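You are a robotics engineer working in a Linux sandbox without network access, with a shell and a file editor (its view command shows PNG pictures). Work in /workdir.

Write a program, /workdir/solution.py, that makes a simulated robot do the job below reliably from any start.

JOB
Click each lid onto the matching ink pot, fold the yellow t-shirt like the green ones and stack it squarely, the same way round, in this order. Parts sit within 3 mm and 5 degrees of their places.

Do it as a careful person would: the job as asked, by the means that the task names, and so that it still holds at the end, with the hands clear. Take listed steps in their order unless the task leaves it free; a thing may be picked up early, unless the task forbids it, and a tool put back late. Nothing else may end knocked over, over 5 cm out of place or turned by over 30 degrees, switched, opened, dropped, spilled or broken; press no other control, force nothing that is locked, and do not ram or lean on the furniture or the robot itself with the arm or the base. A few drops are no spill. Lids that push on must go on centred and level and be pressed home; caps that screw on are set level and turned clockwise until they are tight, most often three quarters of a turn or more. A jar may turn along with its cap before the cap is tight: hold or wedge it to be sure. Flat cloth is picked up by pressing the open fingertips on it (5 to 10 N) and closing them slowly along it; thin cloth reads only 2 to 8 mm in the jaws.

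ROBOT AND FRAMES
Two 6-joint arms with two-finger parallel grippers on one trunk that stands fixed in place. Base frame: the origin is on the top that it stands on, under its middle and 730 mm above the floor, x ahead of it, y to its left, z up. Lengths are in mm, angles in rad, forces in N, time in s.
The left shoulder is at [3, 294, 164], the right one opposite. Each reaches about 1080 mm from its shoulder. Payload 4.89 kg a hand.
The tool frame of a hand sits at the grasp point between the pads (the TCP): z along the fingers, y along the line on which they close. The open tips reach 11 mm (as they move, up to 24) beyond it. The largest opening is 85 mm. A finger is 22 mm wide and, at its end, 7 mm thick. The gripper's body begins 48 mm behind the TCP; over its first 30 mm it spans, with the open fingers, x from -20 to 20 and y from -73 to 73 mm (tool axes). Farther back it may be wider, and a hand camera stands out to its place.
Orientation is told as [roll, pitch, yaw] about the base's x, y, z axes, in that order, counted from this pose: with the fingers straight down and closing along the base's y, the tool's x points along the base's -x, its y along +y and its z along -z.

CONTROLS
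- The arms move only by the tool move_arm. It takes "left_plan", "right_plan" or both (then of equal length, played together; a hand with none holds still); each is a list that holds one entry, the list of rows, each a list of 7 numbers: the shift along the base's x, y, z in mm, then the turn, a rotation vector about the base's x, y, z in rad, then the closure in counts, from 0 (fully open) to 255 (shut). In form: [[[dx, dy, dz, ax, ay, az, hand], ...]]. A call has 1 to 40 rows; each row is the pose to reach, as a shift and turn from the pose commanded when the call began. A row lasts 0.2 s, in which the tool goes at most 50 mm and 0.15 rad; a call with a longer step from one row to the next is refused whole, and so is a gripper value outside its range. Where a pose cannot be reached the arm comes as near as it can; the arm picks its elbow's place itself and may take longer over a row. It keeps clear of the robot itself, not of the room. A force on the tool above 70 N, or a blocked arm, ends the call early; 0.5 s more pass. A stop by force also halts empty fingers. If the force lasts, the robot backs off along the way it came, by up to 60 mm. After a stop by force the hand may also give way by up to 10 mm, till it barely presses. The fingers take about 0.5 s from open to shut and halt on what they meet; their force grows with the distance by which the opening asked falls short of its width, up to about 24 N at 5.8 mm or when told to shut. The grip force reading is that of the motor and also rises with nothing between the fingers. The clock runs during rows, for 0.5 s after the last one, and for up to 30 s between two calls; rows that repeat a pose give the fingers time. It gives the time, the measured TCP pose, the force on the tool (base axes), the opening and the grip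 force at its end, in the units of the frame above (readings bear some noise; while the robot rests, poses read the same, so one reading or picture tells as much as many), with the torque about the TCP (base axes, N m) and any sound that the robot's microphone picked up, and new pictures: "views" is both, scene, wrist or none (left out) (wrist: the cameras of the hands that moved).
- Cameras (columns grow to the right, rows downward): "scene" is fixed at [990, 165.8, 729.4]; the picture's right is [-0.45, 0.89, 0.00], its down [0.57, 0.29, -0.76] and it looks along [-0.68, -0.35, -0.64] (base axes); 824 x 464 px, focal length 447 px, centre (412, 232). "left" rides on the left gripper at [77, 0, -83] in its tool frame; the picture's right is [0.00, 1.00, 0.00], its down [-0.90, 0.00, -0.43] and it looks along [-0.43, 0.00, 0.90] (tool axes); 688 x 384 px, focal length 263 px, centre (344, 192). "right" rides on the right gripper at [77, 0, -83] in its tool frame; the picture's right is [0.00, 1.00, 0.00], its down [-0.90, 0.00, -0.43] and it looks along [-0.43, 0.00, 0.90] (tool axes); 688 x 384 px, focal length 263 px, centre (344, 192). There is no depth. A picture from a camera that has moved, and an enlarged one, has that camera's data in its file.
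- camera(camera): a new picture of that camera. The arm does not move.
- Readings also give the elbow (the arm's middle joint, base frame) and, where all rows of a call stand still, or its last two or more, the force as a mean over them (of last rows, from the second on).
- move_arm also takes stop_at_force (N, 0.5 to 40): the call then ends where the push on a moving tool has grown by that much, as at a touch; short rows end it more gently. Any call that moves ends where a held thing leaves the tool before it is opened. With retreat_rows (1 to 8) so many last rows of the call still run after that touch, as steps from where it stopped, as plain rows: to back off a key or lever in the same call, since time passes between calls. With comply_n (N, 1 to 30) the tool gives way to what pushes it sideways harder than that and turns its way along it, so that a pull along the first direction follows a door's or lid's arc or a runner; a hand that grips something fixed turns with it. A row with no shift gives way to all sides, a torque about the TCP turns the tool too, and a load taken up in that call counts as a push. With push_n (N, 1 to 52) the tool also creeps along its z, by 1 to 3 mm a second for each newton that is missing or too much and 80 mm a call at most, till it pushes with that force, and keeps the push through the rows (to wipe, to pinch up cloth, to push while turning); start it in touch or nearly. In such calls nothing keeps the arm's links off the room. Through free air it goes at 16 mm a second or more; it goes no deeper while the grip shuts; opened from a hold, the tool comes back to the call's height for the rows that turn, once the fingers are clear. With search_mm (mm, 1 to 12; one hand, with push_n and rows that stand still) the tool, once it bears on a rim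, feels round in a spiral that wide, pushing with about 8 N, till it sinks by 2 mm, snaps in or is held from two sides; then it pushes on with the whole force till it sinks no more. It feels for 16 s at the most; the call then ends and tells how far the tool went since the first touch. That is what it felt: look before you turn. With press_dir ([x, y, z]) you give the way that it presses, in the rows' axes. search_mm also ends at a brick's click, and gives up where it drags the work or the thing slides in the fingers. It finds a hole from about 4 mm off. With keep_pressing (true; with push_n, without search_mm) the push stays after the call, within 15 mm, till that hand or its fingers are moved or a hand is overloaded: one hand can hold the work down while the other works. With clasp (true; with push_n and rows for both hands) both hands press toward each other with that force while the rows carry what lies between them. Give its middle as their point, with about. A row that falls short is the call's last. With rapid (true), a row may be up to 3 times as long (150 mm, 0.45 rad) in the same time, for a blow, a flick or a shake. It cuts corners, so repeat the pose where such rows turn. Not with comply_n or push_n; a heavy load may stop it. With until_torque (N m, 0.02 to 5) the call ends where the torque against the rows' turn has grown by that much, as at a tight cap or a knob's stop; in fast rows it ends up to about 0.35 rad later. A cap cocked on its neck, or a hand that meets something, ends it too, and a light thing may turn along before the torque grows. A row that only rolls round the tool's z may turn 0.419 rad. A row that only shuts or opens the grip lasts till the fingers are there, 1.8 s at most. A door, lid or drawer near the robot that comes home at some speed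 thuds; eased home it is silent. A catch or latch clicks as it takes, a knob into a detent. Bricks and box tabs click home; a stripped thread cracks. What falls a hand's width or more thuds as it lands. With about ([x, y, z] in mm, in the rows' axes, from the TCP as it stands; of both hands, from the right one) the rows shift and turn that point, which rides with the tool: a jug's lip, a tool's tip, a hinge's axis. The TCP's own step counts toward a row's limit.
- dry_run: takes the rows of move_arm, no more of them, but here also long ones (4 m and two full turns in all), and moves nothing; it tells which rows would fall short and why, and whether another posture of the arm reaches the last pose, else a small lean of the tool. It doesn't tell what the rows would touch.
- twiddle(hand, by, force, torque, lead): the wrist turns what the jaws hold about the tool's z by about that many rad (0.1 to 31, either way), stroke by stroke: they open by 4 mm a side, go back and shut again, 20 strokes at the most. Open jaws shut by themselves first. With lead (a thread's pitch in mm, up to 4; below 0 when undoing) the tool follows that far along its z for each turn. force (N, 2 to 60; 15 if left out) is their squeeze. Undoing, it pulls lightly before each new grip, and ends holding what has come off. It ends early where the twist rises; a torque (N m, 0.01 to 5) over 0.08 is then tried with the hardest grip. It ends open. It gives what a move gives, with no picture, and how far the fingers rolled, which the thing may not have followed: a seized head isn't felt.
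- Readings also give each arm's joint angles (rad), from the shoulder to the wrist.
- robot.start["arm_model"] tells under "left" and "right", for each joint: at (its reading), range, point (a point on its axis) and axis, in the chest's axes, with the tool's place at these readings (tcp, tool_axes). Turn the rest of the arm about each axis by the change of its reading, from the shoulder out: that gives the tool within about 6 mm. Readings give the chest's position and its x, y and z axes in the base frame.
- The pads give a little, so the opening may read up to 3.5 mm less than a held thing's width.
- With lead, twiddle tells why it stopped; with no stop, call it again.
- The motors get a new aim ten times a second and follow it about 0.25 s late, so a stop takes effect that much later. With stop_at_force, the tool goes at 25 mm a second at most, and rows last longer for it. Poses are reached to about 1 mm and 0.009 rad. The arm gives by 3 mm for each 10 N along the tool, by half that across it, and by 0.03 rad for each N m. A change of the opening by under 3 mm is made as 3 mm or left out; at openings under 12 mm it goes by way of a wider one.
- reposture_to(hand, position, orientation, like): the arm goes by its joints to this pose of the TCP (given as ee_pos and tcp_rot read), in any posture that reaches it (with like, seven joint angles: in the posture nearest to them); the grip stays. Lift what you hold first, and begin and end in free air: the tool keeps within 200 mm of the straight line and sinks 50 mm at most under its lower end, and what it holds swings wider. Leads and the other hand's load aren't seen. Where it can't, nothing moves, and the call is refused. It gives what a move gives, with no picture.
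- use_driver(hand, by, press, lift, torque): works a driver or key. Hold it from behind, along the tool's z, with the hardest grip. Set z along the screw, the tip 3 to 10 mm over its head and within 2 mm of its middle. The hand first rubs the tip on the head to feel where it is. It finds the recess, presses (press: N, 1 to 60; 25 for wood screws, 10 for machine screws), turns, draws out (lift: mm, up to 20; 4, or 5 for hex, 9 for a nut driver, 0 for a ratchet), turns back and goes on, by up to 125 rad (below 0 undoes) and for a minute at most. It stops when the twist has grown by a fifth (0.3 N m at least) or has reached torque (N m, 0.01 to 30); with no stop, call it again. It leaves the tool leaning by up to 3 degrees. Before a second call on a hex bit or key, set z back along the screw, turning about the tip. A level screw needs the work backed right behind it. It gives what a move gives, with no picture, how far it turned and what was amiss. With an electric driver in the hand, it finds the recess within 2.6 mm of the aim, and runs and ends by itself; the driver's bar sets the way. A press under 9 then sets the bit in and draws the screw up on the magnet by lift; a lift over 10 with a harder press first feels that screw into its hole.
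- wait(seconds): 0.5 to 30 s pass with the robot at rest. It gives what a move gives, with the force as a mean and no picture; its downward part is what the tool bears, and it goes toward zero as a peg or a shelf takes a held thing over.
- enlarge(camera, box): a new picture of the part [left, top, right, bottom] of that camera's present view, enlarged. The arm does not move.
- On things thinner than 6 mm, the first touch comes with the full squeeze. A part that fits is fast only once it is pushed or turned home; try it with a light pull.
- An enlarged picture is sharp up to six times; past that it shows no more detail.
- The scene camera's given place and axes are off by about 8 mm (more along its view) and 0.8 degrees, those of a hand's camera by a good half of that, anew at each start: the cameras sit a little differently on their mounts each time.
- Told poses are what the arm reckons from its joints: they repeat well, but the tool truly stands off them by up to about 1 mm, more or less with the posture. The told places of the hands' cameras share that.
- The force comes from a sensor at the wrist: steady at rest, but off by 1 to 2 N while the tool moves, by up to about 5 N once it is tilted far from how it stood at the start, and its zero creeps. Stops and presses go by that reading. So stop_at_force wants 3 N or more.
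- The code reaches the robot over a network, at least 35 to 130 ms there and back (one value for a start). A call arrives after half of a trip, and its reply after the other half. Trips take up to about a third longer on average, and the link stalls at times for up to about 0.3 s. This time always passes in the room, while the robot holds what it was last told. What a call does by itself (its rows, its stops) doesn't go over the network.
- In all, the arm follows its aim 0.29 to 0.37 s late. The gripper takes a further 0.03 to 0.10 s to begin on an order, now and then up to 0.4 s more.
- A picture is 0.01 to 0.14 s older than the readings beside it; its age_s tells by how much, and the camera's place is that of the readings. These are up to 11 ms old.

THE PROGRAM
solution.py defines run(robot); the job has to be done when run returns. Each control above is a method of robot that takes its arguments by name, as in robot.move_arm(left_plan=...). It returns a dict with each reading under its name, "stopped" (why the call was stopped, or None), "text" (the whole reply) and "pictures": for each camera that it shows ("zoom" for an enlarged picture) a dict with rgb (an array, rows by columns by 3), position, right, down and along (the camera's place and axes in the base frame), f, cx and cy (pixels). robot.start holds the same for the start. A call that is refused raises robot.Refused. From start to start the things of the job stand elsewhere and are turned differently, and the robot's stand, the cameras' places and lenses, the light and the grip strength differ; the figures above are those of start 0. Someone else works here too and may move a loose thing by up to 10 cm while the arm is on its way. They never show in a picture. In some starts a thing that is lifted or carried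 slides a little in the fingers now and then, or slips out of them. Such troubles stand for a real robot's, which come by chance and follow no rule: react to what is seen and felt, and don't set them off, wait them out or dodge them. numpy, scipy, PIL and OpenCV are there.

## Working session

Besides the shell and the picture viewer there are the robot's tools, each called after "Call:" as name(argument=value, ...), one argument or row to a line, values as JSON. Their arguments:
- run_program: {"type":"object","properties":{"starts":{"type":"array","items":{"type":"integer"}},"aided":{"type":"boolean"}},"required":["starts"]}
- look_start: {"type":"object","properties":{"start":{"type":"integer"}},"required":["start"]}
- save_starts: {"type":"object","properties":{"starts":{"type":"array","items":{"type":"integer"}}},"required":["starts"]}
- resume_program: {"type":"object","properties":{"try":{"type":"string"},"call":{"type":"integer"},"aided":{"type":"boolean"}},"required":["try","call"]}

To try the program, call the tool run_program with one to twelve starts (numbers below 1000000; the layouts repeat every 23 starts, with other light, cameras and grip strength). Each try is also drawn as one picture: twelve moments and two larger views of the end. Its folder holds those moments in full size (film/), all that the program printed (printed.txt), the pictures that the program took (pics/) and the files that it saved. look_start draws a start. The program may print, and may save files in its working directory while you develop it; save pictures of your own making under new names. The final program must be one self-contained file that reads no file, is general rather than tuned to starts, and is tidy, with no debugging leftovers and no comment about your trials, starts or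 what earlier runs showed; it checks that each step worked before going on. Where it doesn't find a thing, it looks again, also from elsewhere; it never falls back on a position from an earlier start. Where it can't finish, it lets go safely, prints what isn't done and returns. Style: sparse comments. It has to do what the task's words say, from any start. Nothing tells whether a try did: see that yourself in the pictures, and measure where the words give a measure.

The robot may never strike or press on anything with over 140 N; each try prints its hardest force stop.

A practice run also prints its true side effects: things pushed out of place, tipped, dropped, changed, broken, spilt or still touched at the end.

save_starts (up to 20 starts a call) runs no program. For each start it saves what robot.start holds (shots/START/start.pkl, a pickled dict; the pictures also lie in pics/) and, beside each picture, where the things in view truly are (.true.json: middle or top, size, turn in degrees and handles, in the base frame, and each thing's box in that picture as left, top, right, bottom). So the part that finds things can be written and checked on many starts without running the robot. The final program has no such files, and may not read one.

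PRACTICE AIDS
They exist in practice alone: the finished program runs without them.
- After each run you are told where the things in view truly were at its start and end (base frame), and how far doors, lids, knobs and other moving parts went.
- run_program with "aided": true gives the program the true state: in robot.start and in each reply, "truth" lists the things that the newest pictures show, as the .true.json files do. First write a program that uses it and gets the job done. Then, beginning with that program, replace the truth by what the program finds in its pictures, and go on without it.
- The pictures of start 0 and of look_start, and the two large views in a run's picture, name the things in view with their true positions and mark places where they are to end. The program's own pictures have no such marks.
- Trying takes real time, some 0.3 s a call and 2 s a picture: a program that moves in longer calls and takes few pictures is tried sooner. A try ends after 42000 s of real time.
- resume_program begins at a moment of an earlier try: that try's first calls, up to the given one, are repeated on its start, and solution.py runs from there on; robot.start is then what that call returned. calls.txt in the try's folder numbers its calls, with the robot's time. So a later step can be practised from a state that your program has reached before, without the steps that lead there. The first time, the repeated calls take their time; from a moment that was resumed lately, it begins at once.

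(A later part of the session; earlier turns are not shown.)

```bash
cd /workdir && cat src/d_see.py src/e_hands.py src/f_shirt.py src/dev.py
```

```text
# ---------------------------------------------------------------- seeing cloth

CELL = 2.0


class Patch:
    """A region of the table, as a mask over a level grid."""

    def __init__(self, mask, grid, rgb, seen):
        self.mask, self.grid, self.rgb = mask, grid, rgb
        self.cut = CELL * (ndimage.binary_dilation(mask) & ~mask & ~ndimage.binary_erosion(seen)).sum()
        self.points = grid[mask]
        self.area = len(self.points) * CELL ** 2
        self.middle = self.points.mean(0)
        cells = max(cv2.findContours(mask.astype(np.uint8), cv2.RETR_EXTERNAL, cv2.CHAIN_APPROX_NONE)[0], key=len)[:, 0]
        self.outline = grid[cells[:, 1], cells[:, 0]]
        self.depths = CELL * (ndimage.distance_transform_edt(mask) - ndimage.distance_transform_edt(~mask))

    def read(self, image, points):
        cells = np.moveaxis((np.asarray(points)[..., :2] - self.grid[0, 0, :2]) / CELL, -1, 0)
        return ndimage.map_coordinates(image, cells.reshape(2, -1), order=1, mode="nearest").reshape(cells.shape[1:])

    def depth(self, points):
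        """How far points lie inside the outline."""
        return self.read(self.depths, points)

    def tips(self, radius=36.0):
        """The corners and lobes of the outline, as (tip, outward direction, how far it stands out)."""
        near = norm(self.outline[:, None] - self.points[None, ::3]) < radius
        inward = (near @ self.points[::3]) / near.sum(1)[:, None] - self.outline
        sharp = ndimage.gaussian_filter1d(0.5 - near.sum(1) * 3 * CELL ** 2 / (np.pi * radius ** 2), 2, mode="wrap")
        peaks = np.flatnonzero((sharp == ndimage.maximum_filter1d(sharp, 25, mode="wrap")) & (sharp > 0.09))
        return [(self.outline[k], -unit(inward[k]), sharp[k]) for k in peaks]


def blob(mask, seed, size=3):
    """The part of a mask that hangs together with a cell, without threads and holes."""
    labels = ndimage.label(cv2.morphologyEx(mask.astype(np.uint8), cv2.MORPH_OPEN, np.ones((size, size))))[0]
    return ndimage.binary_fill_holes((labels == labels[seed]) & (labels > 0))


def from_above(pic, middle, half, z):
    """A picture laid on a level grid: the grid, its colours, their logarithms, and where it is seen."""
    grid = plan_grid(middle, (half, half), CELL, z)
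    pixels = project(pic, grid)
    rgb = sample(pic["rgb"], pixels)
    logs = np.moveaxis(np.log(cv2.GaussianBlur(rgb.astype(np.float32), None, 0.7) + 8), -1, 0)
    seen = inside(pic, pixels, 1)
    if "robot" in pic:
        seen &= sample(pic["robot"], pixels) == 0
    return grid, rgb, logs, seen


def find_shirt(pic, middle, half=480, z=5.0):
    """The yellow shirt in a picture, or None."""
    grid, rgb, (r, g, b), seen = from_above(pic, middle, half, z)
    yellow = (g - b - 1.2 * np.abs(r - g - 0.15)) * seen
    broad = cv2.GaussianBlur(np.clip(yellow, 0.25, 1), None, 9)
    seed = np.unravel_index(broad.argmax(), broad.shape)
    if broad[seed] < 0.5:
        return None
    mask = yellow > 0.66 * np.median(yellow[broad > 0.85 * broad[seed]])
    mask = blob(cv2.morphologyEx(mask.astype(np.uint8), cv2.MORPH_CLOSE, np.ones((3, 3))), seed)
    return Patch(mask, grid, rgb, seen) if mask.sum() * CELL ** 2 > 12000 else None


def rectangle(points):
    """The smallest rectangle round some points: its middle, the direction of its long side, its length and width."""
    middle, size, angle = cv2.minAreaRect(points[:, :2].astype(np.float32))
    return at(middle, 0), np.radians(angle + 90 * (size[1] > size[0])), max(size), min(size)


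def find_mat(pic, middle=(480, -230), half=560):
    """The green cutting mat in a picture, or None."""
    grid, rgb, (r, g, b), seen = from_above(pic, middle, half, 0.0)
    green = cv2.medianBlur(np.minimum(g - r, 3 * (g - b) + 0.3).astype(np.float32), 5) * seen
    broad = cv2.GaussianBlur(np.clip(green, 0, 1), None, 25)
    seed = np.unravel_index(broad.argmax(), broad.shape)
    mask = blob(green > 0.55 * broad[seed], seed, 7)
    return Patch(mask, grid, rgb, seen) if broad[seed] > 0.2 and mask.sum() * CELL ** 2 > 90000 else None


SHAPE = np.array([(44, -8), (130, 32), (228, 115), (180, 185), (158, 172), (160, 435)], float)
CUFF, HEM = SHAPE[2], SHAPE[5]


class Lie:
    """A shirt's own axes: across from its middle line, and down from its neck toward its hem."""

    def __init__(self, neck, angle):
        self.neck, self.angle, self.down, self.left = at(neck, 0), angle, level(angle), level(angle + np.pi / 2)

    def spot(self, across, down):
        return self.neck + np.multiply.outer(across, self.left) + np.multiply.outer(down, self.down)

    def local(self, points):
        return (points - self.neck) @ self.left, (points - self.neck) @ self.down


class Body:
    """The lower end of the shirt, found as a U in its outline, and the marks that can be told from it."""

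    def __init__(self, shirt):
        across, up = np.meshgrid(np.arange(-196, 197, 4.0), np.arange(-36, 181, 4.0))
        depth = np.minimum(HEM[0] - 3 - np.abs(across), up)
        inner, outer = (depth > 2) & (depth < 30), depth < -6
        template = (inner / inner.sum() - outer / outer.sum()).astype(np.float32)
        x, y = np.meshgrid(np.arange(-360, 361, 4.0), np.arange(-360, 361, 4.0))
        self.fit = -1.0
        for angle in np.arange(90) * np.pi / 45:
            grid = Lie(shirt.middle, angle).spot(x, -y)
            match = cv2.matchTemplate((shirt.depth(grid) > 0).astype(np.float32), template, cv2.TM_CCORR)
            row, column = np.unravel_index(match.argmax(), match.shape)
            if match[row, column] > self.fit:
                self.fit, lie = match[row, column], Lie(grid[row + 9, column + 49] - HEM[1] * level(angle), angle)
        edge = shirt.outline * [1, 1, 0]
        across, down = lie.local(edge)
        self.hem = {s: edge[np.argmax(s * across + down - 999 * (s * across > HEM[0] + 30))] for s in (1, -1)}
        hull = edge[cv2.convexHull(np.round(edge[:, :2]).astype(np.int32), returnPoints=False)[:, 0]]
        hull = cv2.approxPolyDP(hull[:, :2].astype(np.float32), 1.5, True)[:, 0]
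        hull = np.c_[hull, np.zeros(len(hull))]
        tops = [(a + b) / 2 for a, b in zip(hull, np.roll(hull, 1, 0)) if 60 < norm(b - a) < 120 and abs(unit(b - a) @ lie.left) > 0.9]
        tops = [p for p in tops if abs(lie.local(p)[0]) < 70 and lie.local(p)[1] < min(down.min() + 25, 100)]
        self.collar = bool(tops)
        top = tops[0] if tops else lie.spot(np.median(across[down < down.min() + 20]), down.min())
        middle = (self.hem[1] + self.hem[-1]) / 2
        self.lie = Lie(top + 8 * unit(middle - top), heading(middle - top)) if tops else lie
        self.length = (middle - top) @ self.lie.down - 8
        across, down = self.lie.local(edge)
        self.cuff = {s: edge[np.argmax(s * across - 0.25 * down - 999 * (down > 240))] for s in (1, -1)}
        r, g, b = np.log(shirt.rgb[shirt.depths > 8] + 8.0).T
        self.print = CELL ** 2 * ((g - r > np.median(g - r) + 0.14) & (r < np.median(r) - 0.1)).sum()


FINGER = np.array([(215, 228), (254, 228), (254, 275), (225, 358), (180, 384), (0, 384), (0, 365), (40, 332), (125, 315), (170, 270)])


def robot_pixels(arms, camera, pic):
    """The pixels of a camera's whole picture that show the robot."""
    mask = np.zeros(pic["rgb"].shape[:2], np.uint8)
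    if camera in HANDS:
        cv2.fillPoly(mask, [FINGER.astype(np.int32), ([688, 0] + [-1, 1] * FINGER).astype(np.int32)], 1)
    bodies = [part(limbs(h, arms.angles(h))[2], slice(0, 7 if h == camera else None)) for h in HANDS]
    for first, second, radii in [(a[0], b[0], r) for a, b, r in bodies] + [MAST]:
        for a, b, radius in zip(first, second, radii):
            for centre in np.linspace(a, b, int(norm(b - a) / 15) + 2):
                ray = unit(centre - pic["position"])
                u = unit(np.cross(ray, pic["right"] + 0.3 * pic["down"]))
                rim = centre + 1.1 * radius * np.array([np.cos(t) * u + np.sin(t) * np.cross(ray, u) for t in np.arange(10) * np.pi / 5])
                if ((rim - pic["position"]) @ pic["along"]).min() > 15:
                    cv2.fillConvexPoly(mask, project(pic, rim).astype(np.int32), 1)
    return mask


# ---------------------------------------------------------------- handling cloth
# A stop on a hand's way is (x, y, z, facing, tilt): where the fingertips are, the direction along which they close,
# and how far the fingers point back against that direction. A style is (flip, pitch at the pinch, pitch afterwards).

PITCHES = (0, -0.3, 0.3, -0.6, 0.6, -0.85, 0.85)
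STYLES = np.array([(flip, a, b) for flip in (0, 1) for a in PITCHES for b in PITCHES if abs(a - b) < 0.7])


def stop(point, z, facing, tilt=0.0):
    return np.array([point[0], point[1], z, facing, tilt], float)


def arc(start, end, facing, rise, z, tilt):
    """The stops that take an edge over a crease."""
    return [stop(start + (end - start) * (1 - np.cos(np.pi * u)) / 2, rise * np.sin(np.pi * u) + z * u, facing, tilt * u)
            for u in np.linspace(0, 1, 7)]


def along(stops, steps):
    return np.stack([np.interp(steps, np.arange(len(stops)), column) for column in np.transpose(stops)], 1)


def cloth_poses(stops, flip, pitch):
    """Tool poses for stops; a pitch above zero points the fingers to the right of the facing."""
    stops = np.asarray(stops, float)
    facing, tilt, pitch, flip = np.broadcast_arrays(stops[..., 3], stops[..., 4], pitch, flip)
    euler = np.stack([-pitch, -tilt, facing - np.pi / 2], -1).reshape(-1, 3)
    r = Rotation.from_euler("yxz", euler).as_matrix().reshape(facing.shape + (3, 3)) @ DOWN
    corner = np.clip(pitch / 0.3, -1, 1)[..., None] * 6 * r[..., 0]
    p = stops[..., :3] - TIP_SHUT * r[..., 2] - corner + 5 * np.abs(np.sin(pitch))[..., None] * Z
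    return p, r * np.where(flip[..., None, None] > 0, [-1.0, -1.0, 1.0], 1.0)


def jaw_shift(r, facing, width, sweep):
    """How a hand has to stand off when open, so that its lower tip keeps its height and, with sweep, one tip its place."""
    shorter = (TIP_SHUT + 32.4 - np.sqrt(57 ** 2 - (width / 2 - 6) ** 2)) * r[:, 2]
    ahead = width / 2 * r[:, 1] * np.sign(r[:, 1] @ level(facing))
    return at(shorter - sweep * ahead, shorter[2] + abs(ahead[2]))


def style_costs(hand, stops, inward):
    """For each style, the joint angles along a way that begins with a pinch, and what it costs."""
    steps = np.arange(0, len(stops) - 0.9, 0.5)
    pitch = STYLES[:, 1:2] + (STYLES[:, 2:] - STYLES[:, 1:2]) * np.clip((steps - 1) / min(3, len(stops) - 3), 0, 1)
    q = joints(hand, *cloth_poses(along(stops, steps), STYLES[:, :1], pitch))
    cost = np.full(len(STYLES), np.inf)
    fit = np.nan_to_num(np.abs(np.diff(q, axis=1)).max((1, 2)), nan=9) < 2.2
    if fit.any():
        spare = room(hand, q[fit].reshape(-1, 6)).reshape(fit.sum(), -1).min(1)
        cost[fit] = np.where(spare > -4, (np.maximum(20 - spare, 0) / 12) ** 2, np.inf)
    return q, cost + 4 * STYLES[:, 1] ** 2 + 2 * (STYLES[:, 2] - inward) ** 2


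class Pinch:
    """One or both hands on the cloth, from the choice of their postures to letting go."""

    def __init__(self, arms, ways, opening=38.0, sweep=1.0, inward=0.0):
        self.arms, self.ways, self.hands = arms, {h: np.array(way) for h, way in ways.items()}, list(ways)
        self.opening, self.sweep = opening, sweep
        self.cost, self.style, self.parking, self.now, self.gone = np.inf, {}, None, {}, 0
        found = {}
        for hand, way in self.ways.items():
            toward = self.ways.get(OTHER[hand], way)[-1, :2] - way[-1, :2]
            above = way[0] + [*(-sweep * opening / 2 * level(way[0, 3])[:2]), 80, 0, 0]
            after = way[-1] + [*(40 * np.sign(way[-1, 4]) * level(way[-1, 3])[:2]), 70, 0, 0]
            q, cost = style_costs(hand, np.vstack([above, way, after]), inward * np.sign(toward @ level(way[-1, 3] - np.pi / 2)[:2]))
            for angles in (angles for which, angles in arms.refused if which == hand):
                cost = cost + 5 * np.exp(-(np.nan_to_num(norm(q - angles), nan=9).min(1) / 0.25) ** 2)
            cost = cost + 0.05 * np.nan_to_num(np.abs(q[:, 0] - arms.angles(hand)).sum(1))
            found[hand] = [(cost[k], k, q[k]) for k in np.argsort(cost)[:20] if np.isfinite(cost[k])]
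            if not found[hand]:
                return
        hand, other = self.hands[0], OTHER[self.hands[0]]
        partners = found.get(other, [(0, None, arms.angles(other))] + [(0.4, a, parked(a)) for a in PARKING])
        first = [(cost, k, part(limbs(hand, q)[2], slice(1, None))) for cost, k, q in found[hand]]
        second = [(cost, k, limbs(other, q)[2]) for cost, k, q in partners]
        for (a, k, body), (b, j, beside) in sorted(((a, b) for a in first for b in second), key=lambda ab: ab[0][0] + ab[1][0]):
            if a + b >= self.cost:
                break
            spare = gaps(body, beside).min() - 24
            cost = a + b + (max(20 - spare, 0) / 12) ** 2
            if spare > -4 and cost < self.cost:
                self.cost, self.style = cost, {hand: STYLES[k]}
                if other in ways:
                    self.style[other] = STYLES[j]
                else:
                    self.parking = j

    def poses(self, hand, stops, gone):
        flip, pitch, later = self.style[hand]
        return cloth_poses(stops, flip, pitch + (later - pitch) * np.clip(gone / min(3, len(self.ways[hand]) - 1), 0, 1))

    def take(self, push=7.0, depth=8.0):
        """Presses the open fingertips on the cloth and shuts them along it; true if every hand holds some."""
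        arms = self.arms
        if not self.style:
            return False
        poses = {h: self.poses(h, self.ways[h][0], 0) for h in self.hands}
        n = int(np.ceil(self.opening / 11))
        widths = np.r_[[self.opening] * 2, np.linspace(self.opening, 0, n + 1), 0]
        shifts = {h: [jaw_shift(poses[h][1], self.ways[h][0, 3], w, self.sweep) for w in widths] for h in self.hands}
        above = {h: (p + shifts[h][0] + 75 * Z, r, counts(self.opening)) for h, (p, r) in poses.items()}
        if self.parking is not None:
            spot, axes, _ = limbs(OTHER[self.hands[0]], parked(self.parking))
            above[OTHER[self.hands[0]]] = (spot[0], axes[0], None)
        if not arms.travel_both(above):
            return False
        self.now = {h: self.ways[h][0] for h in self.hands}
        down = {h: [(above[h][0] + (depth + z - 75) * Z,) for z in (18, 0)] for h in self.hands}
        if arms.follow(arms.route(down, 30)):
            arms.follow({h: [(arms.aim[h][0] + shift - shifts[h][0], arms.aim[h][1], counts(w)) for shift, w in zip(shifts[h][1:], widths)]
                         for h in self.hands}, push_n=push, press_dir=[0.0, 0.0, -1.0])
        say('pinch', {h: (self.style[h], self.tips(h), arms.width(h)) for h in self.hands}, odd(arms.last))  # dev
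        return self.holding()

    def holding(self):
        return all(1.0 < self.arms.width(h) < 30 and self.arms.grip[h] > 250 for h in self.hands)

    def move(self, ways=None, step=40.0, ramp=3, **options):
        """Goes through stops, by default the planned ones, easing in and out; true if the cloth is still held."""
        ways = {h: np.vstack([self.now[h], self.ways[h][1:] if ways is None else ways[h]]) for h in self.hands}
        count = len(ways[self.hands[0]])
        fine = np.linspace(0, count - 1, 8 * count - 7)
        legs = []
        for hand, way in ways.items():
            p, r = self.poses(hand, along(way, fine), self.gone + fine)
            legs += [norm(np.diff(p, axis=0)) / step, norm(rotvec(r[1:] @ r[:-1].transpose(0, 2, 1))) / 0.135]
        clock = np.r_[0, np.cumsum(np.max(legs, 0) + 1e-6)]
        n = 1
        while (pace := np.minimum(np.minimum(np.arange(n) + 1, n - np.arange(n)) / ramp, 1)).sum() < clock[-1]:
            n += 1
        steps = np.interp(np.cumsum(pace) / pace.sum() * clock[-1], clock, fine)
        rows = {h: [(*pose, 255.0) for pose in zip(*self.poses(h, along(way, steps), self.gone + steps))] for h, way in ways.items()}
        lead = self.arms.route({h: [path[0]] for h, path in rows.items()})
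        done = self.arms.follow({h: lead[h] + path[1:] for h, path in rows.items()}, **options)
        self.gone += count - 1
        self.now = {h: way[-1] if done else stop(self.tips(h), self.tips(h)[2], *way[-1, 3:]) for h, way in ways.items()}
        say('move', done, {h: (self.tips(h), self.arms.width(h), self.arms.force(h)) for h in self.hands}, odd(self.arms.last))  # dev
        return done and self.holding()

    def tips(self, hand):
        p, r = self.arms.pose(hand)
        flip, _, pitch = self.style[hand]
        return p + TIP_SHUT * r[:, 2] + (1 - 2 * flip) * np.clip(pitch / 0.3, -1, 1) * 6 * r[:, 0]

    def release(self, opening=26.0, floor=0.0, slide=40.0):
        """Opens, and draws the lower finger out from under the cloth."""
        arms, ways = self.arms, {}
        for hand, (*_, facing, tilt) in self.now.items():
            p, r = arms.aim[hand]
            low = (p + TIP_SHUT * r[:, 2])[2] - (opening / 2 + 7) * abs(r[2, 1]) - 11 * abs(r[2, 0])
            p = p + max(0.0, floor + 2 - low) * Z
            away = slide * np.sign(tilt) * level(facing)
            ways[hand] = [(p, r, counts(opening)), (p, r), (p + away + 0.15 * slide * Z, r), (p + away + 70 * Z, r)]
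        if ways:
            arms.follow(arms.route(ways, 25))
        self.now = {}


def pinch(arms, *ways, hands=HANDS, **options):
    """The better way to share one or two ways between the hands."""
    orders = [(h,) for h in hands] if len(ways) == 1 else [HANDS, HANDS[::-1]]
    return min((Pinch(arms, dict(zip(order, ways)), **options) for order in orders), key=lambda choice: choice.cost)


# ---------------------------------------------------------------- the shirt's ways

def lay_ways(picks, facing, end, angle, over, hang, span):
    """Two hands' stops that lift the cloth by two points and draw it out over the table toward an end.

    With over, the hands go on across where the cloth lay, which turns it over."""
    d, middle = level(angle), at(np.mean(picks, 0), 0)
    later = facing + wrap(angle + np.pi * (not over) - facing)
    apart = min(norm(picks[0] - picks[1]) / 2, span / 2 - 40)
    start = end - (hang + 55) * d
    ways = []
    for pick in picks:
        side, sign = np.sign((pick - middle) @ level(facing + np.pi / 2)), 1 if over else -1
        first, across = side * level(facing + np.pi / 2), side * level(later + np.pi / 2)
        mid = (facing + later) / 2
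        ways.append([stop(pick, 0, facing), stop((pick + middle + apart * first) / 2, 0.45 * hang, facing),
                     stop((middle + start) / 2 + side * apart * level(mid + np.pi / 2), hang + 20, mid, 0.15 * sign),
                     stop(start + apart * across, hang + 30, later, 0.3 * sign),
                     *(stop(start + s * d + span / 2 * across, z, later, t * sign)
                       for s, z, t in ((0, hang + 30, 0.3), (35, hang - 5, 0.3), (110, hang - 55, 0.3), (hang + 55, 12, 0.6)))])
    return ways


def sleeve_ways(lie, cuffs):
    """Stops that draw both sleeves out flat."""
    ways = []
    for s in (1, -1):
        facing = heading(-s * lie.left)
        start, end = (p - 28 * s * lie.left + 10 * lie.down for p in (cuffs[s], lie.spot(s * CUFF[0], CUFF[1])))
        ways.append([stop(start, 0, facing), stop((2 * start + end) / 3, 6, facing, -0.15), stop(end, 6, facing, -0.45)])
    return ways


def side_ways(lie, s, cuff, hem, half, z=14.0):
    """Stops that fold one side in along a line so far from the middle."""
    ways = []
    for p, height in ((cuff - 32 * s * lie.left + 8 * lie.down, z), (hem - 26 * s * lie.left - 16 * lie.down, 11.0)):
        reach = s * lie.local(p)[0] - half
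        ways.append(arc(p, p - (2 * reach - 2) * s * lie.left, heading(-s * lie.left), 0.75 * reach + 6, height, 0.6))
    return ways


def half_ways(lie, length, half, collar):
    """Stops that fold the strip in two, by its collar end or by its hem."""
    start, end = (48.0, length - 48 + 12) if collar else (length - 32, 32 + 14.0)
    facing = lie.angle + np.pi * (not collar)
    return [arc(lie.spot(s * (half - 27), start), lie.spot(s * (half - 27), end), facing, 135, 24, 0.6) for s in (1, -1)]


def stack_ways(edge, inward, length, top, goal, onward, over, bite, tilt):
    """One hand's choices of stops that take the folded shirt by an edge and draw it out on the pile.

    The edge is to come down at the goal, with the rest lying onward from it."""
    hang, facing = length - bite, heading(inward)
    p = edge + bite * inward
    far = goal + length * onward
    ways = []
    for later in heading(-onward if over else onward) + np.array([-2, 0, 2]) * np.pi:
        if abs(later - facing) < 4.3:
            sign = 1 if over else -1
            lifted = p + 0.8 * hang * inward
            ways.append([stop(p, 0, facing, tilt), stop(p + 0.25 * hang * inward, 0.6 * hang, facing, tilt / 2),
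                         stop(lifted, hang + top + 30, facing), stop((lifted + far) / 2, hang + top + 50, (facing + later) / 2),
                         stop(far + 12 * onward, hang + top + 35, later), stop(far - 8 * onward, hang + top + 8, later),
                         stop(far - 0.5 * hang * onward, 0.75 * hang + top + 10, later, 0.3 * sign),
                         stop(far - 0.85 * hang * onward, 0.4 * hang + top + 10, later, 0.6 * sign),
                         stop(far - hang * onward, top + 16, later, 0.75 * sign)])
    return ways


class Table:
    """Where cloth may lie: on and behind the mat, clear of the pile, the pots and the robot."""

    def __init__(self, mat, pile, pots):
        middle, angle, self.length, self.width = mat
        angle += np.pi / 2 if level(angle + np.pi / 2) @ (middle - BASES["right"] / 2) > 0 else -np.pi / 2
        self.axes, self.pile, self.pots = Lie(middle, angle), pile, np.array(pots).reshape(-1, 3)

    def clearance(self, points):
        across, ahead = self.axes.local(points)
        u, v = (np.abs(x) - half for x, half in zip(self.pile.lie.local(points), (self.pile.width / 2, self.pile.length / 2)))
        spare = [self.width / 2 + 25 - ahead, ahead + self.width / 2 + 260, self.length / 2 + 35 - across, self.length / 2 + 60 + across,
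                 np.hypot(np.maximum(u, 0), np.maximum(v, 0)) + np.minimum(np.maximum(u, v), 0) - 15, norm(points[..., :2]) - 75]
        spare += [norm((points - base)[..., :2]) - 100 for base in BASES.values()]
        spare += [norm((points - pot)[..., :2]) - 50 for pot in self.pots]
        return np.min(spare, 0)

    def places(self, shape, grips):
        """Lies in which a shape is clear and both arms are likely to reach some points, the best first."""
        offsets = np.stack(np.meshgrid(np.arange(-160, 181, 20.0), np.arange(-260, 121, 20.0)), -1).reshape(-1, 2)
        middles = self.axes.spot(*offsets.T)
        found = []
        for angle in self.axes.angle + np.arange(24) * np.pi / 12:
            lie = Lie(-shape[:, 1].mean() * level(angle), angle)
            spare = self.clearance(middles[:, None] + lie.spot(*shape.T)).min(1)
            points = (middles[:, None] + lie.spot(*grips.T))[..., :2]
            reach = np.stack([norm(points - base[:2]) for base in BASES.values()] + [norm(points) + 60])
            cost = (np.maximum(25 - spare, 0) / 18) ** 2 + ((np.maximum(360 - reach, 0) / 110) ** 2).sum(0).max(1)
            cost += ((np.maximum(reach[:2] - 780, 0) / 160) ** 2).sum(0).max(1)
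            cost[spare < -5] = np.inf
            for _ in range(3):
                k = cost.argmin()
                if np.isfinite(cost[k]):
                    found.append((cost[k], Lie(middles[k] + lie.neck, angle)))
                cost[norm(middles - middles[k]) < 45] = np.inf
        return sorted(found, key=lambda place: place[0])


def both_sides(points):
    points = along(np.array(points, float), np.arange(0, len(points) - 0.9, 1 / 3))
    return np.vstack([points, points * [-1, 1]])


import time, pickle, os
T0 = time.time()
LOG = open('log.txt', 'w')
def say(*a):
    print('[%.0f]' % (time.time() - T0), *a, file=LOG, flush=True)
def keep(name, pic, extra=None):
    pickle.dump((pic, extra), open(name + '.pkl', 'wb'))
def snap(name, pic):
    return
    cv2.imwrite(name + '.png', pic['rgb'][..., ::-1])
def truth(reply, name):
    return [x for x in reply.get('truth') or [] if name in x['name']]
def start_no():
    return int(os.getcwd().split('start')[-1].split('_')[0])
def odd(r):
    return [l[:150] for l in r['text'].split('\n') if not any(k in l for k in ('_ee_pos', '_rot', '_force', '_torque', '_width', 'joint angles', 'joints allow', 'elbow:', 'chest', 'time_s', 'mean force'))]
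np.set_printoptions(precision=1, suppress=True, linewidth=200)
def _truth(self, name):
    r = self.robot.camera(camera='scene') if self.robot.start.get('truth') else {}
    t = truth(r, name)
    return t[0] if t else None
def _err(self, colour, top, normal):
    t = _truth(self, colour + ' pot lid')
    return t and (top - 5.5 * normal - t['centre'], t['tilt'])
def _perr(self, k, rim):
    t = _truth(self, 'ink pot strip')
    return t and (rim - t['centre'] - 52 * (k - 2) * level(np.radians(t['yaw'] - 90)), t['tilt'])
Arms.err, Arms.perr = _err, _perr
def snap2(name, pic):
    cv2.imwrite(name + '.png', pic['rgb'][..., ::-1])
def ytruth(A, tag=''):
    r = A.robot.camera(camera='scene')
    snap2('s_' + tag, r['pictures']['scene'])
    t = truth(r, 'yellow')
    if t:
        t = t[0]
        say('truth', tag, 't=%.0f' % A.last['time_s'], {k: v for k, v in t.items() if k in ('own_corners', 'lies_open', 'neck', 'top_z', 'size', 'yaw')})
        return t
def look(A, tag, spot, distance=570, hands=HANDS, z=5.0, radius=230):
    hand = A.view(at(spot, 0), distance, hands, radius=radius)
    r = A.robot.camera(camera=hand)
    pic = corrected(r['pictures'][hand], A.mount[hand])
    pic['robot'] = robot_pixels(A, hand, pic)
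    t = truth(r, 'yellow')
    keep('v_' + tag, pic, t)
    say('look', tag, hand, 't=%.0f' % A.last['time_s'], t and {k: v for k, v in t[0].items() if k in ('own_corners', 'lies_open', 'neck', 'top_z')})
    return find_shirt(pic, spot, z=z), t and t[0]
def peek(A, tag, spot, half=260):
    pic = A.robot.camera(camera='scene')['pictures']['scene']
    pic = corrected(pic, np.zeros(8)); spot = np.array(spot, float)
    size = np.clip(pic['f'] * half / ((spot - pic['position']) @ pic['along']), 40, 230) * np.array([824 / 464, 1])
    m = np.clip(project(pic, spot), size, [824, 464] - size)
    snap2('z_' + tag, A.robot.enlarge(camera='scene', box=[int(v) for v in (*(m - size), *(m + size))])['pictures']['zoom'])
```

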